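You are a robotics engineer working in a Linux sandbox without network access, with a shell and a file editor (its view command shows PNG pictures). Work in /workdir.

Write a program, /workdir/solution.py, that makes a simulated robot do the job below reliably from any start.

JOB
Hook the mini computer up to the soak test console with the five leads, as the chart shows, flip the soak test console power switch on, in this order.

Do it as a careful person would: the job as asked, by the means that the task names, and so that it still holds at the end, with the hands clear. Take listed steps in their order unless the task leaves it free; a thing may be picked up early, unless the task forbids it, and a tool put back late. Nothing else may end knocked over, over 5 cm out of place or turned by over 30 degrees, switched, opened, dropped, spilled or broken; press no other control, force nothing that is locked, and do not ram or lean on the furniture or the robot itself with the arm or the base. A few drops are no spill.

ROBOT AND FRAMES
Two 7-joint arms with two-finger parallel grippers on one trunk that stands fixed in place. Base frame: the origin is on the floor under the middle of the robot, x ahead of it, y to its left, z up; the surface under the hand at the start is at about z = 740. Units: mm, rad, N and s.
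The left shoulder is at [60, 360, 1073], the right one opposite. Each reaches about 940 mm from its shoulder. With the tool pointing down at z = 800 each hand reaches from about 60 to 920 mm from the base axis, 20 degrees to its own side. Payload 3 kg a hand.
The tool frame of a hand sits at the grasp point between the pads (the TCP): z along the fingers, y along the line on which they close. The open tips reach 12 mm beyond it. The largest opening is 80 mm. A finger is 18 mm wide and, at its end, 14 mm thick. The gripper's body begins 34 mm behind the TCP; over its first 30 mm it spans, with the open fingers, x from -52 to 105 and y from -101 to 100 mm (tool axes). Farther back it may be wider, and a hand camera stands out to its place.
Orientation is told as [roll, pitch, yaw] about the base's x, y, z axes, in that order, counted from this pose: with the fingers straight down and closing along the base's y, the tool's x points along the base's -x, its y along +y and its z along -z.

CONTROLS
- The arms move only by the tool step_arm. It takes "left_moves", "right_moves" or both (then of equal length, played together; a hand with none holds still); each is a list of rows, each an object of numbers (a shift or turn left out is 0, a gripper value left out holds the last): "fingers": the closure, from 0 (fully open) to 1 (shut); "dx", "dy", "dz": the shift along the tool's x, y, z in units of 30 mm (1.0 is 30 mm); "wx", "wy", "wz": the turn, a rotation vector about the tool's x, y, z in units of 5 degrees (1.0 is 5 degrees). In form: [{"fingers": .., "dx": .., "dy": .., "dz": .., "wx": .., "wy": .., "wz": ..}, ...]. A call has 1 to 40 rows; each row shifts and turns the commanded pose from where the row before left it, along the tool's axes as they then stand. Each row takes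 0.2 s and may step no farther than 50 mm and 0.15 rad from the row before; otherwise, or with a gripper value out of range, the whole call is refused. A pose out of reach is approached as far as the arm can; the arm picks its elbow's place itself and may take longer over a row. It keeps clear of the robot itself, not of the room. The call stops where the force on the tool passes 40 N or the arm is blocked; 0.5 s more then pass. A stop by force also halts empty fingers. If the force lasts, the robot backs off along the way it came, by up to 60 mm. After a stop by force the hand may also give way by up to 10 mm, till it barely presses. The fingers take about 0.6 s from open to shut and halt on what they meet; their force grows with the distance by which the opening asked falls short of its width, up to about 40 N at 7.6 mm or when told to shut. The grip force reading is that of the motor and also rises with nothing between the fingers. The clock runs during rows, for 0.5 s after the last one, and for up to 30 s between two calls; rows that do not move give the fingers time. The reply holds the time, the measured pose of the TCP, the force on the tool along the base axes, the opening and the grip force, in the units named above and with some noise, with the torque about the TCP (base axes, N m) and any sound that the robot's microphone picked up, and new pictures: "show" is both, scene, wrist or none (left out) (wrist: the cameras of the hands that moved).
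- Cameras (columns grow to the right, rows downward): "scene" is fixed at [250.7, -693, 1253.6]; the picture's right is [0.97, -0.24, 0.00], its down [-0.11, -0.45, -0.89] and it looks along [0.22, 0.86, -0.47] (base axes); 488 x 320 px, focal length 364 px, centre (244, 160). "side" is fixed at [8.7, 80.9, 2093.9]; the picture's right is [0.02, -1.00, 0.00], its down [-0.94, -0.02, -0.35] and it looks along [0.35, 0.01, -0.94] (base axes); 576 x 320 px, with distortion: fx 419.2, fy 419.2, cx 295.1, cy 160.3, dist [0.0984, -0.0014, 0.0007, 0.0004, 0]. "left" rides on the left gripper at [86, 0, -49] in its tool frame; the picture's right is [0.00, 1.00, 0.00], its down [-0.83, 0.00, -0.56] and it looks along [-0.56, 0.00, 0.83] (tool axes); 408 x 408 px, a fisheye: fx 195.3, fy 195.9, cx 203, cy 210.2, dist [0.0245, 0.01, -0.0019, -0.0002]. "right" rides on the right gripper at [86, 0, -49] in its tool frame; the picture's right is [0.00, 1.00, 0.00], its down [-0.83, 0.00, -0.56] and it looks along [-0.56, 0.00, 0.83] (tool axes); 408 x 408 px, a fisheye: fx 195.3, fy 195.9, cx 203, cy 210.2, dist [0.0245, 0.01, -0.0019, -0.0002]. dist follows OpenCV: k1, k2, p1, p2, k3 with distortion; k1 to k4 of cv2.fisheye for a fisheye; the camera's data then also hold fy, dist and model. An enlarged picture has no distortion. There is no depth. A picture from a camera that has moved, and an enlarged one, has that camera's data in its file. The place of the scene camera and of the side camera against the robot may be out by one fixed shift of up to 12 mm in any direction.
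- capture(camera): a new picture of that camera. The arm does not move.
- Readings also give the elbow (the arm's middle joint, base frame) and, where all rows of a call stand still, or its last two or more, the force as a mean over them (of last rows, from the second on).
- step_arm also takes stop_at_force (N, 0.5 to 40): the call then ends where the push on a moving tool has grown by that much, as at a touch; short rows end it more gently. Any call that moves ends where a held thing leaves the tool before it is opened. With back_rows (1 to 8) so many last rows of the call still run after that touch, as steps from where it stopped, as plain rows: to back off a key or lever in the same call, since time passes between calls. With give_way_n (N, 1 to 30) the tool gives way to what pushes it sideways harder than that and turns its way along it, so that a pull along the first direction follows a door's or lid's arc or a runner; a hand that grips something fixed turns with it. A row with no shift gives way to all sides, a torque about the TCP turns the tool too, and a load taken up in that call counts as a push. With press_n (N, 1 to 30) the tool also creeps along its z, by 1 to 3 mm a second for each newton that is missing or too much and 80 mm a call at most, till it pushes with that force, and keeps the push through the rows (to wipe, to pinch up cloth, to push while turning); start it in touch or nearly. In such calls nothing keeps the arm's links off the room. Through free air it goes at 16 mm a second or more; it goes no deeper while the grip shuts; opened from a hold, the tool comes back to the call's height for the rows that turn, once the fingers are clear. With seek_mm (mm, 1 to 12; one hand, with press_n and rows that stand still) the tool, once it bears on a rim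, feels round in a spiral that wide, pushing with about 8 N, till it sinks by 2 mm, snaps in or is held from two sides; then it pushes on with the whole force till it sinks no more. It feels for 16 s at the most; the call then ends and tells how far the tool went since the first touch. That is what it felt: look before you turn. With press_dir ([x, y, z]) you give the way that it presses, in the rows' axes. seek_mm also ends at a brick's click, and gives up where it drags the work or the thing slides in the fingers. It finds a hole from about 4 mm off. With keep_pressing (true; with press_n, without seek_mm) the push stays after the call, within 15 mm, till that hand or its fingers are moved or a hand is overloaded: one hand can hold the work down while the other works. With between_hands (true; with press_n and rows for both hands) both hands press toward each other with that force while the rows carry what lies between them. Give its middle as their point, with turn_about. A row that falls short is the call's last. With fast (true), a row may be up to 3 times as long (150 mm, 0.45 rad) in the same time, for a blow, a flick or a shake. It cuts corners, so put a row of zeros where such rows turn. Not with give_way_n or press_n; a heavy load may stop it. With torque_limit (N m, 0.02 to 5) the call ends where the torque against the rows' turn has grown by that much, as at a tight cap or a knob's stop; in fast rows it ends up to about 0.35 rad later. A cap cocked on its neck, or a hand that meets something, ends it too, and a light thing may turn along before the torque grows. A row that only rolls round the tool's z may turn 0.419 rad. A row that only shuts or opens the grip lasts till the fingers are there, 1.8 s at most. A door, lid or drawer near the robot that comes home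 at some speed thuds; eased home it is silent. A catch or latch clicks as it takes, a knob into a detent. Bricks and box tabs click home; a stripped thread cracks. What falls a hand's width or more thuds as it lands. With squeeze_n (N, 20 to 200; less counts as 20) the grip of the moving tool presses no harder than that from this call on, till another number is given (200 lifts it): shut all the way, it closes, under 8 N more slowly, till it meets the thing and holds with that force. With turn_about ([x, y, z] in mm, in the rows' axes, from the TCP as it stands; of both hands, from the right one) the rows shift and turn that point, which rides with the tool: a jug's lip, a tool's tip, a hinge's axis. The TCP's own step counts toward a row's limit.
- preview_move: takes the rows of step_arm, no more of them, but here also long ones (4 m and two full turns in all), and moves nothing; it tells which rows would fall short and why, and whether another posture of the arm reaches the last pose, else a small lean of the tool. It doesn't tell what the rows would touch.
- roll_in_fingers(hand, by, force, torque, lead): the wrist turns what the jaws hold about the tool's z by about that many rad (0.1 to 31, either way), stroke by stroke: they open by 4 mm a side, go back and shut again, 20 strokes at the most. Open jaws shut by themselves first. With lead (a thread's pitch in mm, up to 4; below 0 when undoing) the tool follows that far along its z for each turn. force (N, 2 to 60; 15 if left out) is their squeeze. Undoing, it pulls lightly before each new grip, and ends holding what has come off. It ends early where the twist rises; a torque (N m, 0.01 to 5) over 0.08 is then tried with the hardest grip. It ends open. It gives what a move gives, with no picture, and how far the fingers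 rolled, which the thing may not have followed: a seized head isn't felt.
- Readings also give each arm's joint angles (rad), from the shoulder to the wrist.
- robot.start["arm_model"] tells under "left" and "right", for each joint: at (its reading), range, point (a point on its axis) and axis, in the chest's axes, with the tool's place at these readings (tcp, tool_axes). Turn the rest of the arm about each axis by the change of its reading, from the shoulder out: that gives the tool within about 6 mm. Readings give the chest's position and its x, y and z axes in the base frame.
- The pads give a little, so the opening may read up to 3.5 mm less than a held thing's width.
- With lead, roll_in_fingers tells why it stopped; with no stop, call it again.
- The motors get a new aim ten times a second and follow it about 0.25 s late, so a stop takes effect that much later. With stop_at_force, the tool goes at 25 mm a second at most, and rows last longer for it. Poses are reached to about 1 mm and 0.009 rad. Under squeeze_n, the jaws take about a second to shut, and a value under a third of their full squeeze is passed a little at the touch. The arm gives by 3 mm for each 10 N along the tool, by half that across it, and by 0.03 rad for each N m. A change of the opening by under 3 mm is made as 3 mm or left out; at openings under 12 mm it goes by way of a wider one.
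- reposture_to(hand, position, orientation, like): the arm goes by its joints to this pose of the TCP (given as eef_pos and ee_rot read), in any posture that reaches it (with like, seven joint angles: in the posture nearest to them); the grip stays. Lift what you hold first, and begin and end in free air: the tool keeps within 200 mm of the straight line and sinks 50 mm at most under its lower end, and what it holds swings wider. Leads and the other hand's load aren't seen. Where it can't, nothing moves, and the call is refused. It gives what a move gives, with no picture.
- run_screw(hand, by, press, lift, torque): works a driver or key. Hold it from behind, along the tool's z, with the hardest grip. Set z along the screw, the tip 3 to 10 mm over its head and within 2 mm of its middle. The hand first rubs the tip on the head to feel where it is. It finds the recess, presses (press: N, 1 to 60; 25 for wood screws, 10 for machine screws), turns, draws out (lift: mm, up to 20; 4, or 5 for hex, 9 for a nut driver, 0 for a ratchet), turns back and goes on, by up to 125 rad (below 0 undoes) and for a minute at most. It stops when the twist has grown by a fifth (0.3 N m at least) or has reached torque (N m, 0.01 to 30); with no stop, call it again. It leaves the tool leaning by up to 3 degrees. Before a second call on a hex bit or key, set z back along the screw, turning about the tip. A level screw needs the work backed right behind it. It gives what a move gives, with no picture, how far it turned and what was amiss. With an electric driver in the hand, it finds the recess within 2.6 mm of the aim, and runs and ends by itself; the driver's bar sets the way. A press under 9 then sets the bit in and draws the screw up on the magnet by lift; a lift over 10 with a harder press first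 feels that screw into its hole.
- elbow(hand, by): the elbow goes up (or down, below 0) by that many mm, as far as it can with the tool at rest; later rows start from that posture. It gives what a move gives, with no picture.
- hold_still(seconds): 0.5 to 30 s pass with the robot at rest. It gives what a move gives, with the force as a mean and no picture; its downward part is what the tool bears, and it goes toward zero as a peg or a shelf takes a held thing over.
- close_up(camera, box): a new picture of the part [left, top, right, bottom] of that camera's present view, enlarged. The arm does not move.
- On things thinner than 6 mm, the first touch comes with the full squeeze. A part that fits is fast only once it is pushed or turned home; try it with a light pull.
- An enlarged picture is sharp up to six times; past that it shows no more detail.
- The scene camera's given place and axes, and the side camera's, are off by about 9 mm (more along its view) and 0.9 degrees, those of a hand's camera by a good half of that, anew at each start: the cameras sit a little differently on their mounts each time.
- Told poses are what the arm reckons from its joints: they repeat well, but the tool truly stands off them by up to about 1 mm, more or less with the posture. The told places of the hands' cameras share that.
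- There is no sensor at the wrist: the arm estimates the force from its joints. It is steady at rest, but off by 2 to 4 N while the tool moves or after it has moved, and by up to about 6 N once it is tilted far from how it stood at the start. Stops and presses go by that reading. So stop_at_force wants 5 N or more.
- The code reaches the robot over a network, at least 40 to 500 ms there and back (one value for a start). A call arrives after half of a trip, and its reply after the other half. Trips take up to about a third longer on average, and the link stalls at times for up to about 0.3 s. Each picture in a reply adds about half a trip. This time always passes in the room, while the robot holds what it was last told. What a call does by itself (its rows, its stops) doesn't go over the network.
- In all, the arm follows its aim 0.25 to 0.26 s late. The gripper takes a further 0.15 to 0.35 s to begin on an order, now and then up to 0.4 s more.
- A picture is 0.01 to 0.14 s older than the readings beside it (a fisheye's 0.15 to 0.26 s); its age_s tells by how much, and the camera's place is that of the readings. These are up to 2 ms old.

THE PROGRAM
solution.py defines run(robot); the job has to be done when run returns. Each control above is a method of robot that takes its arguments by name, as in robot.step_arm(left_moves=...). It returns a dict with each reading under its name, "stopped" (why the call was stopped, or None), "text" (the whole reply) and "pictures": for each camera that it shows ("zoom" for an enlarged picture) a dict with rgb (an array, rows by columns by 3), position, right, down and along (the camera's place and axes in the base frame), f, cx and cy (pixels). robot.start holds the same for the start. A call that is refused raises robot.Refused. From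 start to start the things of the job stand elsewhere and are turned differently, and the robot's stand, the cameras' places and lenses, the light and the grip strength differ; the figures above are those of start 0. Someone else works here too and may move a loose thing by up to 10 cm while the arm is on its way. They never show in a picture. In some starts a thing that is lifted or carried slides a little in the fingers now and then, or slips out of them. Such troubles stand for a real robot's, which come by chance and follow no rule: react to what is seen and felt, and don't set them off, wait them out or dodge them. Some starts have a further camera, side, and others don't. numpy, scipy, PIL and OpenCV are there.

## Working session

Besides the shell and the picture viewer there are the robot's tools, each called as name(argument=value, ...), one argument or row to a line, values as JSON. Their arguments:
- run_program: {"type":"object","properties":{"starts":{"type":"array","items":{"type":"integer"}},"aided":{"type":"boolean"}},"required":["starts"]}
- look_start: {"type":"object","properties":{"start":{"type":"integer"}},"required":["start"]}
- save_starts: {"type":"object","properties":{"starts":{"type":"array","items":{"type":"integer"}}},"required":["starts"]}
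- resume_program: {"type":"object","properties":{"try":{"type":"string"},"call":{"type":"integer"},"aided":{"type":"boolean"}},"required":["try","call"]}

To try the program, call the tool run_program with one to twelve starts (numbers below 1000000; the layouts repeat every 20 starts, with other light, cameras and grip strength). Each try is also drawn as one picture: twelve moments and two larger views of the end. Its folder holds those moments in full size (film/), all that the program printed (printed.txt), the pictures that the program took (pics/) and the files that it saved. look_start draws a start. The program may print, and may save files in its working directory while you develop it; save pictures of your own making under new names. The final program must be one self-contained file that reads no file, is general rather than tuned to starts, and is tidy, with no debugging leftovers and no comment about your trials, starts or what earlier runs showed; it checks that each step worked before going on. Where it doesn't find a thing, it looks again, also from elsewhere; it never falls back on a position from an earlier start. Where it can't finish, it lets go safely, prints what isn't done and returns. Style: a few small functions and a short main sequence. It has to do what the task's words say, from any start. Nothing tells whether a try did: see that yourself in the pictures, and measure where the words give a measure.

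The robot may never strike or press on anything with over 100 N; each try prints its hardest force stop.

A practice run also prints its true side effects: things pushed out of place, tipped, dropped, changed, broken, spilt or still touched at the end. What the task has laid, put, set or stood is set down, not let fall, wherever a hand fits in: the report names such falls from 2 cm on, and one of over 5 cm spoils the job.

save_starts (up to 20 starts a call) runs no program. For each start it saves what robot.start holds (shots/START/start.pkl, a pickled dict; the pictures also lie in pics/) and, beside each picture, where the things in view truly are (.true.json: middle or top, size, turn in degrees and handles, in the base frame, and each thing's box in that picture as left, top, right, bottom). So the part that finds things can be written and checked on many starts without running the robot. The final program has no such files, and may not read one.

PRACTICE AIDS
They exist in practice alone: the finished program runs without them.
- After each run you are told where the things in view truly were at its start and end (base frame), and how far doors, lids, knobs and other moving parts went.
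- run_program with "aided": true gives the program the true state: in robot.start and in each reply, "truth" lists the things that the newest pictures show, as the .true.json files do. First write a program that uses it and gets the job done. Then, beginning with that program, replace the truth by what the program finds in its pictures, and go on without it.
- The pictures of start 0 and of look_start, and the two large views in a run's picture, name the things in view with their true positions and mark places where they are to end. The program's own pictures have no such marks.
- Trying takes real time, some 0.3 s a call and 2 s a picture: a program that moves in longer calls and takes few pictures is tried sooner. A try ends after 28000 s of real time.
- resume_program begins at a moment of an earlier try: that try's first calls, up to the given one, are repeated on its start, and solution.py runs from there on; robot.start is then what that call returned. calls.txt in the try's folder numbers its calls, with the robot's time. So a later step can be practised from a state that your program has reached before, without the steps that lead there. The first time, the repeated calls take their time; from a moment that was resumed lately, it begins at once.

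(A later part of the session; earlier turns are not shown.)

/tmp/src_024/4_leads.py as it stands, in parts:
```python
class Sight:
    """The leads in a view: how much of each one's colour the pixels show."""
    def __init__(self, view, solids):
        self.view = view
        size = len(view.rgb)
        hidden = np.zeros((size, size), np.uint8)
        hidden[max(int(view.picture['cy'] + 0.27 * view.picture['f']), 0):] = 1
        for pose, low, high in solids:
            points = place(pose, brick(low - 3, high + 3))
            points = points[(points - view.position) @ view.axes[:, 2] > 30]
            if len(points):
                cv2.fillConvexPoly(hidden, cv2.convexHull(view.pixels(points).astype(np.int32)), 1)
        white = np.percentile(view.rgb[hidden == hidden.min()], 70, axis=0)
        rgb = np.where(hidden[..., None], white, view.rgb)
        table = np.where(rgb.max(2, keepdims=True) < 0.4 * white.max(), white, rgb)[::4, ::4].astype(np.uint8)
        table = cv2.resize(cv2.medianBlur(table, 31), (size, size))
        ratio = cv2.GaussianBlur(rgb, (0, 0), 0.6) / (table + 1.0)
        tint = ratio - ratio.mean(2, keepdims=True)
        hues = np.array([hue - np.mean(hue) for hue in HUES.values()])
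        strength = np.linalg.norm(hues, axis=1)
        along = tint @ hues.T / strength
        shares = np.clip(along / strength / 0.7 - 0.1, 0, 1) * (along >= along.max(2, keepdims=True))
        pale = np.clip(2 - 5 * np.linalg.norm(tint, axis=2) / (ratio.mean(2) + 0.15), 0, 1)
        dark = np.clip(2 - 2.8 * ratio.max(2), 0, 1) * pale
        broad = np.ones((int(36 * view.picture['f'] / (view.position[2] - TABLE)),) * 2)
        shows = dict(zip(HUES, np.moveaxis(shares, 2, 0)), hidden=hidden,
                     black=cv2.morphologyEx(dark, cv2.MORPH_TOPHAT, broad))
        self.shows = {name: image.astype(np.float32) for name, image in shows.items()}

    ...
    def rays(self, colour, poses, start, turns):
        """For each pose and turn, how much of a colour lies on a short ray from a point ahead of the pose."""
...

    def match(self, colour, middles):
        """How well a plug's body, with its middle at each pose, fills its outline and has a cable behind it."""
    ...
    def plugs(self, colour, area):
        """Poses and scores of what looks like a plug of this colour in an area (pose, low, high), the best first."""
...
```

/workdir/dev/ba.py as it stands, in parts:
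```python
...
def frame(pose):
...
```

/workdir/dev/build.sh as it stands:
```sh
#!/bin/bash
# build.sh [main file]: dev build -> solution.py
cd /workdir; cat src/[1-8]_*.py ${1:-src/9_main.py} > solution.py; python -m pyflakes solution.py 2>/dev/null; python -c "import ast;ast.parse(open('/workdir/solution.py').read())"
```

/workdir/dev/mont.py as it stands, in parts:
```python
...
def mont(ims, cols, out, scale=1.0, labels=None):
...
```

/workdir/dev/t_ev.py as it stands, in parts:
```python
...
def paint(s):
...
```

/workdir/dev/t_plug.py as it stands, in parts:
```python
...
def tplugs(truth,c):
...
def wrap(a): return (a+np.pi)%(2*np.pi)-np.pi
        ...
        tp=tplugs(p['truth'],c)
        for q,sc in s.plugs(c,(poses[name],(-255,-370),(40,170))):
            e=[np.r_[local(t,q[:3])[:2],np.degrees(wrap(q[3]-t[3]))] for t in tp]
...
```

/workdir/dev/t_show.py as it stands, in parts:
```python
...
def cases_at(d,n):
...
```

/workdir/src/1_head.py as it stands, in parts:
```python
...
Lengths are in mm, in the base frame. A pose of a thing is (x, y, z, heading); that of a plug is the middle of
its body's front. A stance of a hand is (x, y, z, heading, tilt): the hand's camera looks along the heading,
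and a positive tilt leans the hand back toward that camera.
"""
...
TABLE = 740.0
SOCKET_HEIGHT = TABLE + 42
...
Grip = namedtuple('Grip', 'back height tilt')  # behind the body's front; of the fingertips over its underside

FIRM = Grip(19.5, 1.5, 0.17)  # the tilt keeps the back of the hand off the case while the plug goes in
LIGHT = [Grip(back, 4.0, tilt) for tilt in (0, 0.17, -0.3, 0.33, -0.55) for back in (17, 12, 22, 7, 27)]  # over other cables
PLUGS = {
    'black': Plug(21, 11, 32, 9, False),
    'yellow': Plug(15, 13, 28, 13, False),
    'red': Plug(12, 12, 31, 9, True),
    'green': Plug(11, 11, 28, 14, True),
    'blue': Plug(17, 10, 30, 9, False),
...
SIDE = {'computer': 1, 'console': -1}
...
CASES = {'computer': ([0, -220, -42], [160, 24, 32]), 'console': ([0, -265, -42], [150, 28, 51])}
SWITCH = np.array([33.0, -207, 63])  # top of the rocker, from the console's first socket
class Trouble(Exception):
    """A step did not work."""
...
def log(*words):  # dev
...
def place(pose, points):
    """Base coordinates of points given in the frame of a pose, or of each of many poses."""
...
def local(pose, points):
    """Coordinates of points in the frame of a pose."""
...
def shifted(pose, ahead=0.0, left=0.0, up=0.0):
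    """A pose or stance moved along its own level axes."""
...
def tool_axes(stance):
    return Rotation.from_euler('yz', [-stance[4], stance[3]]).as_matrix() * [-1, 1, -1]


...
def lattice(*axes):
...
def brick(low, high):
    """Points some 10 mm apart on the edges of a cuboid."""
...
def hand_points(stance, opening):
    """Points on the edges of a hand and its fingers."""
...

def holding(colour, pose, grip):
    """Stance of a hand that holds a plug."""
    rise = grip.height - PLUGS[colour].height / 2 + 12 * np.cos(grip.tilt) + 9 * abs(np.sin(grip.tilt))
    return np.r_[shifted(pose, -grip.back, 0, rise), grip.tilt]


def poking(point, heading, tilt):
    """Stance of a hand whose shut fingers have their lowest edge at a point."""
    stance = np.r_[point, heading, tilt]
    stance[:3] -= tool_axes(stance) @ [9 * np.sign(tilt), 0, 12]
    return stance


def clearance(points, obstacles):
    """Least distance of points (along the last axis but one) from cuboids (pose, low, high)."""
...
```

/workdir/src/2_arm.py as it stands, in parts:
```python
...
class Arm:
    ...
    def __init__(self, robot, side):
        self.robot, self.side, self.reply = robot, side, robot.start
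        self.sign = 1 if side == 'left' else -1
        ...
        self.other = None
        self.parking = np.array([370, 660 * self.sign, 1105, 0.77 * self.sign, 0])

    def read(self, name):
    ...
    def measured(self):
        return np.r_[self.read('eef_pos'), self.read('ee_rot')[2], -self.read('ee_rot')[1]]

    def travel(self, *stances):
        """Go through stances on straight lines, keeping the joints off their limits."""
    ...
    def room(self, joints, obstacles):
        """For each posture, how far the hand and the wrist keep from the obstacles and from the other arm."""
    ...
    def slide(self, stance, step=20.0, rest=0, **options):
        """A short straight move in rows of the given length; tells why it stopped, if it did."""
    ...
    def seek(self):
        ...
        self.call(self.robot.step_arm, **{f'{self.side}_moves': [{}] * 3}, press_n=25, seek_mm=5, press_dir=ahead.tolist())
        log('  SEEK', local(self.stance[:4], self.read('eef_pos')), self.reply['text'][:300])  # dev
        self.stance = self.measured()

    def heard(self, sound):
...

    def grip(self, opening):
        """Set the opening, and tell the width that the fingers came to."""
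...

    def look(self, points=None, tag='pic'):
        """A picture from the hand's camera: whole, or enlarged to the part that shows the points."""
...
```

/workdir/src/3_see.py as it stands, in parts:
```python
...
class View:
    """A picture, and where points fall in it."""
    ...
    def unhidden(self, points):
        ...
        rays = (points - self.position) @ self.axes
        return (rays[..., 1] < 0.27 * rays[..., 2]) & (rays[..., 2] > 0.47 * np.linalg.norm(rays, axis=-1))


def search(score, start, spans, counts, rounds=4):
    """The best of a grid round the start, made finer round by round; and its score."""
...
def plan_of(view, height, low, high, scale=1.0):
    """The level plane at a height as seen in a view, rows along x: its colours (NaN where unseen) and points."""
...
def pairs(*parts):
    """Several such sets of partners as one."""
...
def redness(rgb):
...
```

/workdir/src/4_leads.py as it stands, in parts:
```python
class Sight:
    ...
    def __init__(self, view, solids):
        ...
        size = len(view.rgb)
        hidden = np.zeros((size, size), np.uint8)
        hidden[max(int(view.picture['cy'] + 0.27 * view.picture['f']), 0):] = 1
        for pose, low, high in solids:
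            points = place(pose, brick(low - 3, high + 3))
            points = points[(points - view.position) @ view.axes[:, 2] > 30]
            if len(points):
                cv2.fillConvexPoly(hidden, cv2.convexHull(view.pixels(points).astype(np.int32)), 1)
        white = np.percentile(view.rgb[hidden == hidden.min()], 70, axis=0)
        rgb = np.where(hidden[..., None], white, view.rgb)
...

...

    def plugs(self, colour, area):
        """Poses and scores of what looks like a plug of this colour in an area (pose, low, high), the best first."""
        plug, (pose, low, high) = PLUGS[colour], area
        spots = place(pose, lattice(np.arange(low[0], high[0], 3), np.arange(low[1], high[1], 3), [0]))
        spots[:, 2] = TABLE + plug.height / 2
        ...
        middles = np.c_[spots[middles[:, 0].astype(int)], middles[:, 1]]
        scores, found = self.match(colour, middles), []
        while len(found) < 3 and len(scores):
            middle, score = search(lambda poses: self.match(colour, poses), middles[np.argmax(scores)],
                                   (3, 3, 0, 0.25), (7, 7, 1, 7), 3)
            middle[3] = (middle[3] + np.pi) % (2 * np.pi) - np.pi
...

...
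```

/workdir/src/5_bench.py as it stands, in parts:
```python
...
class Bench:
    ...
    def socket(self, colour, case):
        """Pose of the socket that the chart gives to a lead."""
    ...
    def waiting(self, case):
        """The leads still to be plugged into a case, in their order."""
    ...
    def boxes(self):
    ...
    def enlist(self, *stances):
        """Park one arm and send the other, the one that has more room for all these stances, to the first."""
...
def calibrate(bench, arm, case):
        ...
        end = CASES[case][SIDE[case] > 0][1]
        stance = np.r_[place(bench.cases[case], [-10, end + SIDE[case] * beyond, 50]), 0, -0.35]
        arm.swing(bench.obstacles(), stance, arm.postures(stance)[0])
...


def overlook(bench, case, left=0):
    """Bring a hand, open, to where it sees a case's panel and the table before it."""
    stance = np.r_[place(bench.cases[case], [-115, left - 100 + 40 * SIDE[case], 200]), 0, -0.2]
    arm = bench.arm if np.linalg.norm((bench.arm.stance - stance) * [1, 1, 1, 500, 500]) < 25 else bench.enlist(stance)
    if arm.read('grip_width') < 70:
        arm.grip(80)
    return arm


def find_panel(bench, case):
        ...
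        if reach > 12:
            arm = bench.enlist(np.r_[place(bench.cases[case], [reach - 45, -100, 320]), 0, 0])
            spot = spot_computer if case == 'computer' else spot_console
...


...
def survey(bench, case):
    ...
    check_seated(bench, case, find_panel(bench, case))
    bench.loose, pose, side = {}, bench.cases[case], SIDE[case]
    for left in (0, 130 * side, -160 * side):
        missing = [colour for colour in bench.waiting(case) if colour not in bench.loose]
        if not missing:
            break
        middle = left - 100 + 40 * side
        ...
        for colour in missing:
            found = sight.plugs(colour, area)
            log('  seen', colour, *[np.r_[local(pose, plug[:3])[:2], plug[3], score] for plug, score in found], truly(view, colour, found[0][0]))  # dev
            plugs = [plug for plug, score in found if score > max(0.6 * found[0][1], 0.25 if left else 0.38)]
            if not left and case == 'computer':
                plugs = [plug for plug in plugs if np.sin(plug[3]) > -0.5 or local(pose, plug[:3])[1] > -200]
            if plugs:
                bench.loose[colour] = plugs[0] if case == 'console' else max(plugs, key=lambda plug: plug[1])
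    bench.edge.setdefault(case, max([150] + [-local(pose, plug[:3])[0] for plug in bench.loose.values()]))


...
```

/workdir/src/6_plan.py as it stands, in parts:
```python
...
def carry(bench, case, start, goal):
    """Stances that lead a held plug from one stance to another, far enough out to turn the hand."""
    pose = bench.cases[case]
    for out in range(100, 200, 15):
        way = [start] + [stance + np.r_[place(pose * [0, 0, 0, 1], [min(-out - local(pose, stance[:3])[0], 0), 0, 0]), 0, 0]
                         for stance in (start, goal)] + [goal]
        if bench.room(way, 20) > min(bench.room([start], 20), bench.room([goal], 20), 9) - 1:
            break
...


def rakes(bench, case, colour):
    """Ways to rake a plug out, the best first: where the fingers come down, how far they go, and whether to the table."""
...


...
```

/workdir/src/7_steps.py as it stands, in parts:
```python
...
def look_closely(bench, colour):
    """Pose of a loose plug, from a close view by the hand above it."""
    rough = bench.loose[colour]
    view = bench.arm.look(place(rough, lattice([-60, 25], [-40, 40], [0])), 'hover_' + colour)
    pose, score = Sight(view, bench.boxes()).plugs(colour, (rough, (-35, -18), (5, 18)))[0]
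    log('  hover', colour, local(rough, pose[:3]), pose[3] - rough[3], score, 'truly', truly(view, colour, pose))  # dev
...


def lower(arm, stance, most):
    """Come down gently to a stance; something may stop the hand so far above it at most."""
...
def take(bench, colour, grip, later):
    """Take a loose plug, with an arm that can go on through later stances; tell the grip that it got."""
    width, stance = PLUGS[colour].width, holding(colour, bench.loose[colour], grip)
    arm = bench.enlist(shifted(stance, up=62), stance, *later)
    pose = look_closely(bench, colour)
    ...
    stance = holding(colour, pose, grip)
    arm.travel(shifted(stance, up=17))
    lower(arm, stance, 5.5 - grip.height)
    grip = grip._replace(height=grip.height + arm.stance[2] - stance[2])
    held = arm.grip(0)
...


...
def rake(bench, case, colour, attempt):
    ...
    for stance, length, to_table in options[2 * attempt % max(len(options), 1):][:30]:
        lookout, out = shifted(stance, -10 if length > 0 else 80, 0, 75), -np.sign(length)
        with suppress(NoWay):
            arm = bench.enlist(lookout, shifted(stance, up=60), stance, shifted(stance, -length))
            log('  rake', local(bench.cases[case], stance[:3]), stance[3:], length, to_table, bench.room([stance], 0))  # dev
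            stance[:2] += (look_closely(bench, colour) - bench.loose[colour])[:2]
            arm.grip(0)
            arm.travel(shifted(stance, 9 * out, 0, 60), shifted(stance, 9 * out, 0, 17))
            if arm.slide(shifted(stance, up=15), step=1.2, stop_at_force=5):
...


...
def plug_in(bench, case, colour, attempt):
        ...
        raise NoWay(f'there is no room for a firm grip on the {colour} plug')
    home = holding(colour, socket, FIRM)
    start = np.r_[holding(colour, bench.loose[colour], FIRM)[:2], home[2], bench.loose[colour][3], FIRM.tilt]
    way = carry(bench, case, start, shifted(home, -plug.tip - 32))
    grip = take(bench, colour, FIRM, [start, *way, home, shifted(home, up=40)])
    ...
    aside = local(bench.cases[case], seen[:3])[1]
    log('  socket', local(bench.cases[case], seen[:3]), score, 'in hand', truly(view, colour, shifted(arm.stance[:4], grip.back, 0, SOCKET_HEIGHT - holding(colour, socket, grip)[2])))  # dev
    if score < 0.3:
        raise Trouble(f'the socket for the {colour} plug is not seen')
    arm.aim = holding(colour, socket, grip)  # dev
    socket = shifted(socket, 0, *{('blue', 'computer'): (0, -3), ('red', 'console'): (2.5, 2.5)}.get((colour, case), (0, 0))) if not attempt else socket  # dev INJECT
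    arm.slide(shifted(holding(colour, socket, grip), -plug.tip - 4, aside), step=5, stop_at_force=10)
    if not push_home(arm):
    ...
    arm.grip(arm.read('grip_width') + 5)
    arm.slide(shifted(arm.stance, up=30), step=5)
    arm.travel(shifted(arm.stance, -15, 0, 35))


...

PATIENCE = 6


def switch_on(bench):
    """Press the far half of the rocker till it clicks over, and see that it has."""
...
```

View /workdir/start0/pics/000_scene.png

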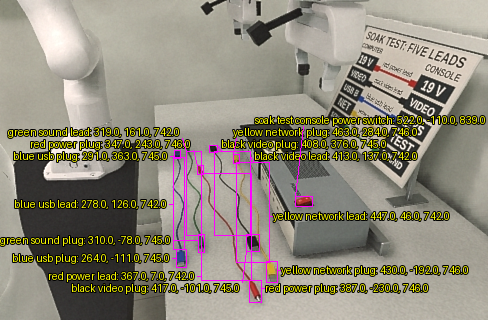

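```bash
cd /workdir; cp -r src /tmp/src_025; cat > dev/ed.py <<'E'
def sub(path, *pairs):
    s = open('/workdir/src/' + path).read()
    for a, b in zip(pairs[::2], pairs[1::2]):
        assert s.count(a) == 1, (path, s.count(a), a)
        s = s.replace(a, b)
    open('/workdir/src/' + path, 'w').write(s)
E
python - <<'E'
import sys; sys.path.insert(0,'dev')
from ed import sub
sub('1_head.py',
"""A stance of a hand is (x, y, z, heading, tilt): the hand's camera looks along the heading,
and a positive tilt leans the hand back toward that camera.""",
"""A stance of a hand is (x, y, z, heading, tilt, roll): the hand's camera looks along the
heading, a positive tilt leans the hand back toward that camera, and a positive roll leans it to the right.""",
"FIRM = Grip(19.5, 1.5, 0.17)", "FIRM = Grip(20.5, 1.5, 0.21)",
"    return Rotation.from_euler('yz', [-stance[4], stance[3]]).as_matrix() * [-1, 1, -1]",
"    heading, tilt, roll = stance[3:]\n    return Rotation.from_euler('yxz', [-tilt, roll, heading]).as_matrix() * [-1, 1, -1]",
"def holding(colour, pose, grip):", "def holding(colour, pose, grip, roll=0.0):",
"    return np.r_[shifted(pose, -grip.back, 0, rise), grip.tilt]",
"    return np.r_[shifted(pose, -grip.back, -rise * np.sin(roll), rise * np.cos(roll)), grip.tilt, roll]",
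"stance = np.r_[point, heading, tilt]", "stance = np.r_[point, heading, tilt, 0]")
sub('2_arm.py',
"0.77 * self.sign, 0])", "0.77 * self.sign, 0, 0])",
"        return np.r_[self.read('eef_pos'), self.read('ee_rot')[2], -self.read('ee_rot')[1]]",
"        pitch, roll, heading = Rotation.from_euler('xyz', self.read('ee_rot')).as_euler('yxz')\n        return np.r_[self.read('eef_pos'), heading, -pitch, roll]",
"""    def grip(self, opening):""",
"""    def open_wide(self):
        if self.read('grip_width') < 70:
            self.grip(80)

    def grip(self, opening):""",
"self.reply['text'][:300])", "self.reply['text'][-200:].replace('\\n', ' '))")
sub('3_see.py',
"""        return (rays[..., 1] < 0.27 * rays[..., 2]) & (rays[..., 2] > 0.47 * np.linalg.norm(rays, axis=-1))
""",
"""        return ~behind_hand(*np.moveaxis(rays, -1, 0)) & (rays[..., 2] > 0.47 * np.linalg.norm(rays, axis=-1))


def behind_hand(right, down, along):
    \"\"\"Whether a hand, wide open, hides what lies this way from its camera.\"\"\"
    return (down > 0.75 * along) | (down > 0.27 * along) & (abs(right) > 0.3 * along)
""")
sub('4_leads.py',
"""        hidden = np.zeros((size, size), np.uint8)
        hidden[max(int(view.picture['cy'] + 0.27 * view.picture['f']), 0):] = 1
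        for pose, low, high in solids:
            points = place(pose, brick(low - 3, high + 3))
""",
"""        rows, columns = np.mgrid[:size, :size]
        hidden = np.uint8(behind_hand(columns - view.picture['cx'], rows - view.picture['cy'], view.picture['f']))
        for pose, low, high in solids:
            points = place(pose, brick(low - [2, 3, 0], high + 3))
""",
"hidden.min()], 70, axis=0)", "hidden.min()], 78, axis=0)",
"""    def plugs(self, colour, area):
        \"\"\"Poses and scores of what looks like a plug of this colour in an area (pose, low, high), the best first.\"\"\"
        plug, (pose, low, high) = PLUGS[colour], area
""",
"""    def plugs(self, colour, area, heading):
        \"\"\"Poses and scores of the best likenesses of a plug in an area (pose, low, high), given its likely heading.\"\"\"
        def rate(middles):
            return self.match(colour, middles) - 0.12 * np.maximum(0.5 - np.cos(middles[:, 3] - heading), 0)

        plug, (pose, low, high) = PLUGS[colour], area
""",
"scores, found = self.match(colour, middles), []", "scores, found = rate(middles), []",
"""search(lambda poses: self.match(colour, poses), middles[np.argmax(scores)],
                                   (3, 3, 0, 0.25), (7, 7, 1, 7), 3)""",
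"""search(rate, middles[np.argmax(scores)], (3, 3, 0, 0.25), (7, 7, 1, 7), 3)""")
sub('5_bench.py',
"50]), 0, -0.35]", "50]), 0, -0.35, 0]",
"200]), 0, -0.2]", "200]), 0, -0.2, 0]",
"[1, 1, 1, 500, 500]", "[1, 1, 1, 500, 500, 500]",
"""    if arm.read('grip_width') < 70:
        arm.grip(80)
""", "    arm.open_wide()\n",
"-100, 320]), 0, 0])", "-100, 320]), 0, 0, 0])\n            arm.open_wide()",
"sight.plugs(colour, area)", "sight.plugs(colour, area, 1.2 * side)")
sub('6_plan.py',
"""        way = [start] + [stance + np.r_[place(pose * [0, 0, 0, 1], [min(-out - local(pose, stance[:3])[0], 0), 0, 0]), 0, 0]
                         for stance in (start, goal)] + [goal]
""",
"""        way = [start, *[stance + outward * max(out + local(pose, stance[:3])[0], 0) for stance in (start, goal)], goal]
""",
"""    pose = bench.cases[case]
    for out in range(100, 200, 15):""",
"""    pose = bench.cases[case]
    outward = -np.r_[np.cos(pose[3]), np.sin(pose[3]), 0, 0, 0, 0]
    for out in range(100, 200, 15):""",
"def rakes(bench, case, colour):",
"""def roll_for(bench, case, colour):
    \"\"\"The least roll about a plug that keeps the hand off the other case, even when its own case gives way.\"\"\"
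    other = [box for box in bench.boxes() if box[0] is not bench.cases[case]]
    for roll in -np.arange(0, 0.41 if PLUGS[colour].round else 0.16, 0.05):
        home = holding(colour, bench.socket(colour, case), FIRM, roll)
        if clearance(np.vstack([hand_points(shifted(home, ahead), 0) for ahead in (0, 10, 20)]), other) > 4:
            break
    return roll


def lookout(bench, stance):
    \"\"\"The stance above a low one from which a hand, wide open, looks at what it is to take.\"\"\"
    for up in (62, 80, 105):
        if bench.room([shifted(stance, up=up)], 80) > 8:
            break
    return shifted(stance, up=up)


def rakes(bench, case, colour):""")
s=open('src/7_steps.py').read()
a=s.index('def switch_on')
open('src/7_steps.py','w').write(s[:a]+'''def rocker(arm, pose):
    """Points that cover the red rocker as the hand sees it, in the console's frame."""
    top = place(pose, SWITCH)
    arm.open_wide()
    view = arm.look(top + lattice([-35, 35], [-35, 35], [0]), 'switch')
    rgb, points = plan_of(view, top[2], top[:2] - 35, top[:2] + 35, 3)
    red = local(pose, points[np.nan_to_num(redness(rgb)) > 0.5])
    log('SWITCH', len(red), len(red) and np.percentile(red, 99, axis=0), arm.sounds, [(t['now'], local(pose, t['pivot'])) for t in view.truth or [] if 'switch' in t['name']])  # dev
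    if len(red) < 2000:
        raise Trouble('the rocker is not seen')
    return red


def switch_on(bench):
    """Press the rocker's raised far edge down, and see that its top has tipped away from the camera."""
    pose = bench.cases['console']
    top = place(pose, SWITCH)
    above = poking(top + [0, 0, 60], pose[3], 0.25)
    arm = bench.enlist(above, *[poking(top + [20, 0, up], pose[3], -0.25) for up in (40, 0)])
    off = rocker(arm, pose)
    for force, beyond in (12, 8), (24, 4), (38, 11):
        edge = [np.percentile(off[:, 0], 99) + beyond, np.median(off[:, 1]), SWITCH[2]]
        stance = poking(place(pose, edge), pose[3], -0.25)
        arm.grip(0)
        arm.travel(shifted(stance, up=40), shifted(stance, up=10))
        arm.sounds.clear()
        arm.slide(shifted(stance, up=-14), step=1, stop_at_force=force)
        arm.travel(shifted(arm.stance, up=30), above)
        if len(rocker(arm, pose)) < (0.96 if arm.heard('click') else 0.9) * len(off):
            return
    raise Trouble('the rocker did not go over')


''')
sub('7_steps.py',
"""    rough = bench.loose[colour]
""", """    rough = bench.loose[colour]
    bench.arm.open_wide()
""",
"(rough, (-35, -18), (5, 18)))[0]", "(rough, (-35, -18), (5, 18)), rough[3])[0]",
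"bench.enlist(shifted(stance, up=62), stance, *later)", "bench.enlist(lookout(bench, stance), stance, *later)",
"""    arm.travel(shifted(stance, up=17))
    lower(arm, stance, 5.5 - grip.height)
""",
"""    if arm.slide(shifted(stance, up=15), step=5, stop_at_force=10):
        raise Trouble('the hand came down on something')
    lower(arm, stance, 5.5 - grip.height)
""",
"""        lookout, out = shifted(stance, -10 if length > 0 else 80, 0, 75), -np.sign(length)
        with suppress(NoWay):
            arm = bench.enlist(lookout, shifted(stance, up=60), stance, shifted(stance, -length))
""",
"""        out, high = -np.sign(length), TABLE + 125 - stance[2]
        above = np.r_[shifted(stance, 68 + 55 * out, 0, high)[:4], -0.3, 0]
        with suppress(NoWay):
            arm = bench.enlist(above, shifted(stance, up=high), stance, shifted(stance, -length))
""",
"arm.travel(shifted(stance, 9 * out, 0, 60), shifted(stance, 9 * out, 0, 17))", "arm.travel(shifted(stance, 9 * out, 0, high), shifted(stance, 9 * out, 0, 17))",
"""    home = holding(colour, socket, FIRM)
    start = np.r_[holding(colour, bench.loose[colour], FIRM)[:2], home[2], bench.loose[colour][3], FIRM.tilt]
""",
"""    roll = roll_for(bench, case, colour)
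    home = holding(colour, socket, FIRM, roll)
    start = holding(colour, np.r_[bench.loose[colour][:2], SOCKET_HEIGHT, bench.loose[colour][3]], FIRM)
""",
"arm.aim = holding(colour, socket, grip)  # dev", "arm.aim = holding(colour, socket, grip, roll)  # dev",
"""    socket = shifted(socket, 0, *{('blue', 'computer'): (0, -3), ('red', 'console'): (2.5, 2.5)}.get((colour, case), (0, 0))) if not attempt else socket  # dev INJECT
    arm.slide(shifted(holding(colour, socket, grip), -plug.tip - 4, aside)""",
"""    arm.slide(shifted(holding(colour, socket, grip, roll), -plug.tip - 4, aside)""",
"""shifted(arm.stance[:4], grip.back, 0, SOCKET_HEIGHT - holding(colour, socket, grip)[2])))""",
"""shifted(arm.stance[:4], *-holding(colour, np.zeros(4), grip, roll)[:3])), 'roll', roll)""",
"    arm.slide(shifted(arm.stance, up=30), step=5)\n", "    arm.slide(shifted(arm.stance, 0, -30 * np.sin(roll), 30), step=5)\n",
"PATIENCE = 6", "PATIENCE = 10")
E
dev/build.sh; sed -i 's/s.plugs(c,(poses\[name\],(-255,-370),(40,170)))/s.plugs(c,(poses[name],(-255,-370),(40,170)),1.2*SIDE[name])/' dev/t_plug.py
cat > dev/t_re.py <<'E'
# re-run plug detection on saved survey / hover pictures of runs and compare with truth
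import sys; args=sys.argv[1:]; sys.argv=['','024']
from t_show import *
for d in [x for a in args for x in sorted(glob.glob(f'runs/{a}*'))]:
    E={c:[] for c in PLUGS}; H={c:[] for c in PLUGS}; case='computer'
    for f in sorted(glob.glob(d+'/*_survey.pkl')+glob.glob(d+'/*_hover*.pkl')):
        k=int(f.split('/')[-1][:3]); p=L(f); v=View(p,p['eye']); poses=cases_at(d,k)
        s=Sight(v,[(q,*np.array(CASES[c])) for c,q in poses.items()])
        if 'hover' in f:
            c=f.split('_')[-1][:-4]; tp=tplugs(p['truth'],c)
            if not tp: continue
            t=min(tp,key=lambda t:np.linalg.norm(t[:2]-p['stance'][:2])); r=t+[2,-2,0,0.1]; r[2]=745
            q,sc=s.plugs(c,(r,(-35,-18),(5,18)),r[3])[0]; e=np.r_[local(t,q[:3])[:2],wrap(q[3]-t[3]),sc]; H[c].append(e)
            if abs(e[0])>4 or abs(e[1])>2.5 or abs(e[2])>0.1 or sc<0.45: print('  hover',k,c,e)
        else:
            name=min(poses,key=lambda c:abs(poses[c][1]-100+40*SIDE[c]-p['stance'][1])); m=-100+40*SIDE[name]
            for c in PLUGS:
                tp=[t for t in tplugs(p['truth'],c) if np.sin(t[3])*SIDE[name]>-0.5 and abs(local(poses[name],t[:3])[1]-m)<230]
                if not tp: continue
                found=s.plugs(c,(poses[name],(-265,m-250),(50,m+250)),1.2*SIDE[name])
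                q,sc=min(found,key=lambda x:np.linalg.norm(x[0][:2]-tp[0][:2])); t=tp[0]; e=np.r_[local(t,q[:3])[:2],wrap(q[3]-t[3]),sc]; E[c].append(e)
                if np.hypot(*e[:2])>8 or abs(e[2])>0.25 or sc<0.42 or sc<found[0][1] and name=='console': print('  survey',k,c,e,round(found[0][1],2))
    print(d)
    for c in PLUGS: print('  ',c,len(E[c]),np.median(E[c],0) if E[c] else '',len(H[c]),np.median(H[c],0) if H[c] else '')
E
time python dev/t_re.py 025_start4 025_start13 025_start18 024 2>&1 | cut -c1-140
```

```text
  hover 75 black [-1.78 -9.61 -0.35  0.5 ]
  hover 78 black [-46.3    9.64   2.67   0.47]
  hover 81 black [-1.13 -8.17 -0.34  0.49]
  survey 83 black [-0.32 -5.62 -0.28  0.44] 0.44
runs/025_start4
   black 25 [ 0.84 -0.89 -0.03  0.62] 9 [-1.13 -0.1  -0.02  0.76]
   yellow 23 [ 0.32 -0.2   0.    0.76] 5 [ 0.15 -0.04  0.    0.89]
   red 29 [-0.31  0.42 -0.    0.78] 8 [ 1.7  -0.11 -0.01  0.88]
   green 26 [ 1.5  -1.24  0.    0.71] 5 [2.68 0.19 0.   0.88]
   blue 27 [ 0.16 -0.5  -0.    0.83] 8 [ 0.38 -0.2  -0.    0.57]
runs/025_start13
   black 15 [0.48 2.13 0.   0.79] 0 
   yellow 15 [-0.42  1.89  0.01  0.8 ] 1 [-0.45 -0.24  0.02  0.63]
   red 15 [-0.1   2.68 -0.01  0.78] 2 [1.52 0.77 0.   0.87]
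   green 15 [-0.03  2.62  0.05  0.55] 12 [ 1.93  0.02 -0.01  0.9 ]
   blue 15 [0.46 2.62 0.01 0.86] 0 
  survey 12 green [ 6.07 -2.07  0.01  0.36] 0.36
  hover 13 green [9.01 0.05 0.02 0.79]
  survey 25 green [ 5.34 -2.22 -0.    0.37] 0.37
  hover 26 green [6.42 0.5  0.12 0.72]
  survey 28 green [3.47 0.26 0.09 0.3 ] 0.3
  survey 29 black [-9.16 -0.49 -0.18  0.3 ] 0.39
  survey 29 green [-188.85  -60.59    0.29    0.  ] 0.0
  survey 33 green [-0.91 -3.81  0.09  0.28] 0.28
  survey 34 green [-184.55  -98.85    0.44    0.  ] 0.0
  survey 39 green [ 5.18 -2.23 -0.    0.37] 0.37
  hover 40 green [6.83 0.46 0.11 0.68]
  survey 42 green [3.92 0.1  0.11 0.31] 0.31
  survey 43 green [-191.62  -55.05    0.3     0.  ] 0.0
  survey 48 green [ 5.3  -1.94 -0.    0.35] 0.35
  survey 49 green [-3.    4.56  1.34  0.01] 0.01
  hover 51 green [6.81 0.85 0.11 0.71]
  survey 53 green [ 3.98 -0.09  0.1   0.31] 0.31
  survey 54 green [-80.72  54.23   0.23   0.  ] 0.0
  survey 58 green [-1.05 -3.85  0.09  0.29] 0.29
  survey 59 green [-205.82  -39.89    0.34    0.  ] 0.0
  survey 64 green [ 5.57 -1.16  0.05  0.33] 0.33
  survey 65 green [36.66 -0.53  0.2   0.  ] 0.0
  hover 67 green [7.03 0.84 0.01 0.77]
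  survey 69 green [ 0.12 -4.47  0.03  0.35] 0.35
  survey 70 green [21.66 31.41  1.54  0.  ] 0.0
  hover 72 green [ 5.99 -0.19 -0.    0.78]
runs/025_start18
   black 32 [-0.86 -1.4  -0.07  0.54] 1 [ 0.37  0.81 -0.02  0.97]
   yellow 32 [-1.64  0.43 -0.01  0.76] 1 [-0.44  2.07  0.02  0.89]
   red 32 [-1.46  1.23 -0.02  0.74] 0 
   green 32 [-0.19 -2.15  0.06  0.35] 14 [ 3.62  0.1  -0.    0.74]
   blue 32 [-1.41  0.67 -0.    0.82] 0 
  hover 58 black [ 4.42 -0.85  0.01  0.74]
  hover 76 blue [-0.85 -0.4   0.04  0.42]
runs/024_start8
   black 14 [ 1.74  2.03 -0.01  0.76] 6 [-0.33  0.2   0.01  0.78]
   yellow 14 [-0.02 -2.13  0.02  0.75] 5 [-0.78 -0.16  0.01  0.73]
   red 17 [1.2  4.11 0.02 0.79] 5 [ 1.7   1.34 -0.    0.93]
   green 17 [-1.35 -2.39 -0.    0.73] 4 [1.5  0.17 0.01 0.86]
   blue 18 [-0.69 -2.64 -0.    0.86] 4 [-0.82  0.49  0.01  0.87]
real	1m19.630s
user	1m13.967s
sys	0m7.066s
```

```bash
cd /workdir; python dev/t_show.py 025_start18 4 0.8 12 13 26 28 12+ 13+ 26+ 28+; python dev/sm.py 025_start18 8
```

```text
025_start18 Ryel Pgre ~ ! Sgre Rbla Sgre Pgre ~ ! Sgre Mgre Pgre ~ ! Sgre Pgre ~ ! Sgre Mgre Pgre ~ ! Sgre ! Pgre ~ ! END 733.3
     10:seek [3.18, 2.41, 13.39]
     10:the green plug did not go into the computer
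     12:seen green [-47.66, -197.64, -0.1, 0.38] [-6.04, 2.29]
     13:hover green [3.1 2.12 0. ] 0.01 0.7637603 truly [-9.15 0.25 4.5 -0.01]
     23:seek [10.39, 2.09, 0.33]
     23:the green plug did not go into the computer
     25:seen green [-49.43, -198.23, -0.06, 0.39] [-5.34, 2.19]
     26:hover green [1.22 2.71 0. ] 0.13 0.6898032 truly [-6.57 0.36 3.5 -0.12]
```

View /workdir/v/a.png

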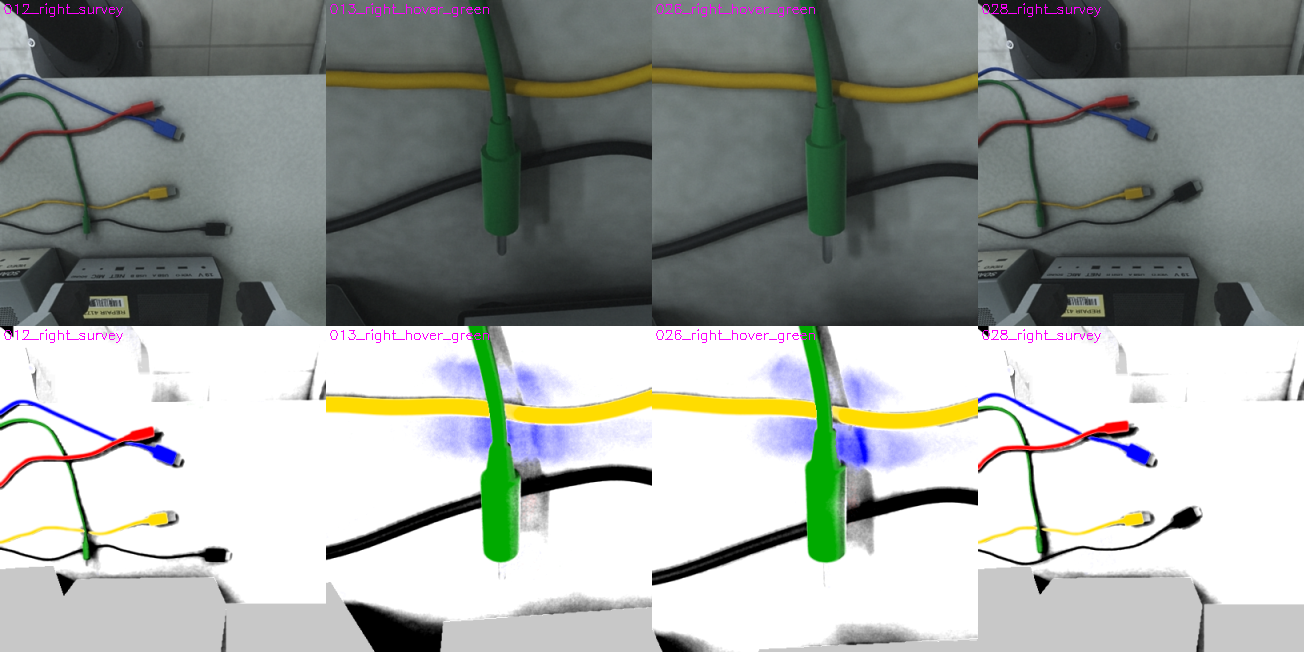

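```bash
cd /workdir; python - <<'E'
import sys; sys.path.insert(0,'dev')
from ed import sub
sub('4_leads.py',
"""        shares = np.clip(along / strength / 0.7 - 0.1, 0, 1) * (along >= along.max(2, keepdims=True))
""",
"""        shares = along / strength * (along >= along.max(2, keepdims=True))
        self.peak = np.percentile(shares, 99.93, axis=(0, 1))  # dev
        shares = np.clip(shares / np.clip(0.7 * np.percentile(shares, 99.93, axis=(0, 1)), 0.35, 0.8) - 0.1, 0, 1)
""")
sub('5_bench.py',
"""    bench.loose, pose, side = {}, bench.cases[case], SIDE[case]
    for left in (0, 130 * side, -160 * side):
        missing = [colour for colour in bench.waiting(case) if colour not in bench.loose]
""",
"""    bench.loose, pose, side = {}, bench.cases[case], SIDE[case]
    scores = dict.fromkeys(bench.waiting(case), 0.25)
    for left in (0, 130 * side, -160 * side):
        missing = [colour for colour, score in scores.items() if score < 0.4]
""",
"""            plugs = [plug for plug, score in found if score > max(0.6 * found[0][1], 0.25 if left else 0.38)]
            if not left and case == 'computer':
                plugs = [plug for plug in plugs if np.sin(plug[3]) > -0.5 or local(pose, plug[:3])[1] > -200]
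            if plugs:
                bench.loose[colour] = plugs[0] if case == 'console' else max(plugs, key=lambda plug: plug[1])
""",
"""            if case == 'computer':  # the lead's other end may be in view, too
                found = [(plug, score) for plug, score in found if np.sin(plug[3]) > -0.5 or local(pose, plug[:3])[1] > -200]
                found = sorted((item for item in found if item[1] > 0.7 * found[0][1]), key=lambda item: -item[0][1])
            if found and found[0][1] > scores[colour]:
                bench.loose[colour], scores[colour] = found[0]
""")
E
dev/build.sh; python - <<'E'
import sys; sys.path.insert(0,'dev'); sys.argv=['','024']
from t_show import *
for d in sorted(glob.glob('runs/025*'))+['runs/024_start8']:
    for tag in ('survey','hover_green','panel'):
        P=[]
        for f in sorted(glob.glob(d+f'/*{tag}.pkl'))[:12]:
            p=L(f); P.append(Sight(View(p,p['eye']),[(q,*np.array(CASES[c])) for c,q in cases_at(d,int(f.split('/')[-1][:3])).items()]).peak)
        print(d,tag,np.min(P,0),np.max(P,0))
E
python dev/t_re.py 025_start4 025_start13 025_start18 024 2>&1 | cut -c1-140 | grep -v "  0.0$"; python dev/t_plug.py
```

```text
runs/025_start13 survey [1.03 1.08 0.65 1.2 ] [1.1  1.17 0.89 1.3 ]
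runs/025_start13 hover_green [0.07 0.78 1.12 0.91] [1.42 1.58 1.75 2.94]
runs/025_start13 panel [1.03 1.13 0.05 0.18] [1.12 1.26 0.89 1.26]
runs/025_start18 survey [0.97 1.06 0.06 1.09] [1.13 1.29 0.77 1.2 ]
runs/025_start18 hover_green [0.02 0.02 1.1  0.03] [1.51 0.28 1.26 1.27]
runs/025_start18 panel [1.04 0.02 0.49 0.07] [1.15 1.11 0.84 0.22]
runs/025_start4 survey [0.75 1.02 0.65 0.9 ] [1.05 1.13 0.73 1.17]
runs/025_start4 hover_green [0.04 0.02 1.06 0.03] [0.82 0.09 1.17 0.83]
runs/025_start4 panel [1.01 1.17 0.46 0.05] [1.16 1.25 0.97 1.26]
runs/024_start8 survey [0.76 1.1  0.63 0.94] [1.14 1.13 0.89 1.22]
runs/024_start8 hover_green [0.04 0.04 1.12 0.04] [0.5  1.44 1.24 1.23]
runs/024_start8 panel [1.02 1.16 0.06 0.05] [1.17 1.29 1.14 1.31]
  hover 54 blue [-0.46 -0.86 -0.01  0.44]
  hover 75 black [-1.78 -9.61 -0.35  0.5 ]
  hover 78 black [-46.3    9.64   2.67   0.47]
  hover 81 black [-1.13 -8.17 -0.34  0.49]
  survey 83 black [-0.32 -5.62 -0.28  0.44] 0.44
runs/025_start4
   black 25 [ 0.84 -0.89 -0.03  0.62] 9 [-1.13 -0.1  -0.02  0.76]
   yellow 23 [ 0.32 -0.13  0.    0.74] 5 [-0.01 -0.05 -0.01  0.84]
   red 29 [-0.51  0.37 -0.01  0.75] 8 [ 1.73 -0.17 -0.01  0.85]
   green 26 [ 1.65 -1.23  0.    0.76] 5 [ 2.68 -0.   -0.01  0.83]
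   blue 27 [-0.03 -0.4  -0.    0.81] 8 [ 0.26 -0.13 -0.    0.51]
runs/025_start13
   black 15 [0.48 2.13 0.   0.79] 0 
   yellow 15 [-0.47  1.81  0.01  0.78] 1 [-0.45 -0.05  0.03  0.57]
   red 15 [-0.2   2.46 -0.01  0.75] 2 [1.5  0.94 0.   0.8 ]
   green 15 [0.05 2.27 0.03 0.71] 12 [ 1.89  0.14 -0.    0.84]
   blue 15 [0.26 2.72 0.01 0.84] 0 
  hover 13 green [ 9.09 -0.12  0.01  0.72]
  hover 26 green [6.43 0.34 0.12 0.66]
  survey 29 black [-9.16 -0.49 -0.18  0.3 ] 0.39
  survey 29 green [-12.33 194.17   2.12   0.  ] 0.01
  survey 34 green [-47.82 209.8    2.2    0.  ] 0.01
  hover 40 green [6.84 0.3  0.11 0.62]
  survey 43 green [  6.08 189.69   1.16   0.01] 0.01
  survey 49 green [-3.77  4.83  1.36  0.02] 0.04
  hover 51 green [6.54 1.1  0.12 0.65]
  survey 54 green [-66.56  94.15   1.2    0.  ] 0.01
  survey 59 green [-33.2  218.25   2.22   0.  ] 0.01
  survey 65 green [ -4.11 128.42   2.11   0.  ] 0.01
  hover 67 green [7.03 0.84 0.01 0.71]
  survey 70 green [22.94 41.4   1.25  0.01] 0.02
  hover 72 green [ 5.83 -0.19 -0.    0.71]
runs/025_start18
   black 32 [-0.86 -1.4  -0.07  0.54] 1 [ 0.37  0.81 -0.02  0.97]
   yellow 32 [-1.65  0.45 -0.    0.75] 1 [-0.44  1.98  0.01  0.84]
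   red 32 [-1.63  1.24 -0.02  0.69] 0 
   green 32 [ 0.12 -0.8   0.02  0.62] 14 [3.82 0.03 0.   0.68]
   blue 32 [-1.44  0.82  0.01  0.78] 0 
  hover 58 black [ 4.42 -0.85  0.01  0.74]
  hover 76 blue [-0.97 -0.55 -0.    0.39]
runs/024_start8
   black 14 [ 1.74  2.03 -0.01  0.76] 6 [-0.33  0.2   0.01  0.78]
   yellow 14 [-0.05 -1.96  0.02  0.74] 5 [-0.78 -0.06  0.01  0.68]
   red 17 [1.   4.11 0.03 0.76] 5 [1.73 1.34 0.   0.91]
   green 17 [-1.24 -2.26  0.01  0.76] 4 [1.6  0.15 0.01 0.8 ]
   blue 18 [-0.78 -2.64  0.01  0.85] 4 [-0.88  0.5  -0.    0.82]
false runs/013_start15/003_left_survey.pkl green [ -16.67 -336.5   -36.5 ] 1.76 0.42
false runs/013_start16/006_right_survey.pkl yellow [-76.73 125.32 -35.5 ] -1.58 0.44
low runs/013_start27/003_left_survey.pkl black [0.81 3.82 3.  ] 0.21
false runs/020_start8/024_left_survey.pkl green [  -7.32 -209.7   -36.5 ] 0.15 0.44
false runs/020_start8/028_left_survey.pkl yellow [-89.64 157.72 -35.5 ] -2.13 0.45
false runs/019_start8/005_right_survey.pkl yellow [-86.72 156.59 -35.5 ] -1.74 0.44
false runs/019_start8/009_right_survey.pkl yellow [-86.16 156.75 -35.5 ] -1.74 0.46
false runs/019_start8/011_right_survey.pkl yellow [-87.17 155.8  -35.5 ] -1.8 0.45
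false runs/019_start8/012_right_survey.pkl yellow [-87.46 155.5  -35.5 ] -1.79 0.46
24 16.681808471679688
black 24 mean [ 0.79 -0.1  -1.3   0.67] sd [1.79 4.18 3.15 0.13] low [0.21 0.51 0.55 0.62] false [0.22 0.26 0.34]
yellow 23 mean [0.76 0.49 0.1  0.65] sd [2.1  3.98 2.88 0.06] low [0.53 0.53 0.54 0.61] false [0.45 0.46 0.46]
red 23 mean [ 1.47  0.32 -0.12  0.69] sd [2.11 4.4  1.51 0.04] low [0.63 0.64 0.65 0.65] false [0.35 0.35 0.4 ]
green 20 mean [1.62 0.04 0.32 0.7 ] sd [1.9  4.28 1.01 0.04] low [0.56 0.67 0.68 0.68] false [0.41 0.42 0.44]
blue 22 mean [1.26 0.33 0.22 0.72] sd [1.93 4.42 0.99 0.03] low [0.63 0.68 0.68 0.69] false [0.27 0.29 0.4 ]
```

```bash
cd /workdir; python - <<'E'
import sys; sys.path.insert(0,'dev')
from ed import sub
sub('4_leads.py',
"""        self.peak = np.percentile(shares, 99.93, axis=(0, 1))  # dev
""", "",
"0.35, 0.8) - 0.1", "0.38, 0.7) - 0.1",
"""        table = np.where(rgb.max(2, keepdims=True) < 0.4 * white.max(), white, rgb)[::4, ::4].astype(np.uint8)
""",
"""        lead = ((rgb / white).max(2) < 0.4) | (np.ptp(rgb / white, axis=2) > 0.22)
        table = np.where(lead[..., None], white, rgb)[::4, ::4].astype(np.uint8)
""")
E
dev/build.sh; python dev/t_re.py 025_start4 025_start13 024 2>&1 | cut -c1-140 | grep -v "  0.0$"; python - <<'E'
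import sys; sys.path.insert(0,'dev')
from t_plug import *
f='runs/013_start27/003_left_survey.pkl'; p=L(f); v=View(p,p['eye']); poses=L('runs/013_start27/poses.dat')
s=Sight(v,[(q,*np.array(CASES[c])) for c,q in poses.items()])
print(poses,tplugs(p['truth'],'black'))
mont([v.rgb[...,::-1].astype(np.uint8),paint(s)],2,'v/a.png',1.3)
E
```

```text
  hover 75 black [-1.78 -9.61 -0.35  0.5 ]
  hover 78 black [-46.16   9.57   2.67   0.47]
  hover 81 black [-1.13 -8.17 -0.34  0.49]
  survey 83 black [-0.32 -5.62 -0.28  0.44] 0.44
runs/025_start4
   black 25 [ 0.84 -0.89 -0.03  0.62] 9 [-1.13 -0.14 -0.03  0.76]
   yellow 23 [ 0.32 -0.16  0.    0.75] 5 [ 0.34 -0.02 -0.01  0.99]
   red 29 [-0.3   0.42 -0.    0.77] 8 [ 1.83 -0.09 -0.02  0.89]
   green 26 [ 1.65 -1.23  0.    0.76] 5 [ 2.67  0.08 -0.01  0.83]
   blue 27 [ 0.   -0.38  0.    0.83] 8 [ 0.2   0.23 -0.    0.98]
runs/025_start13
   black 15 [0.48 2.13 0.   0.79] 0 
   yellow 15 [-0.42  1.89  0.01  0.8 ] 1 [-0.28  0.4   0.02  0.98]
   red 15 [-0.1   2.79  0.    0.78] 2 [1.25 0.71 0.01 0.83]
   green 15 [0.05 2.54 0.04 0.71] 12 [ 2.05  0.04 -0.01  0.86]
   blue 15 [0.46 2.62 0.01 0.86] 0 
  hover 58 black [ 4.42 -0.85  0.01  0.73]
runs/024_start8
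   black 14 [ 1.74  2.23 -0.    0.74] 6 [-0.3  -0.09  0.01  0.75]
   yellow 14 [-0.02 -2.11  0.02  0.75] 5 [-0.6  -0.2  -0.    0.92]
   red 17 [1.2  4.11 0.02 0.79] 5 [1.65 1.34 0.   0.93]
   green 17 [-1.16 -2.08  0.01  0.76] 4 [1.56 0.22 0.01 0.82]
   blue 18 [-0.69 -2.69 -0.    0.86] 4 [-0.76  0.49 -0.    1.  ]
{'computer': array([469.48, 415.83, 782.  ,  -0.01]), 'console': array([472., 146., 782.,   0.])} [array([440.86, 420.48, 745.  ,   1.52]), array([415.14, -82.48, 745.  ,  -1.62])]
```

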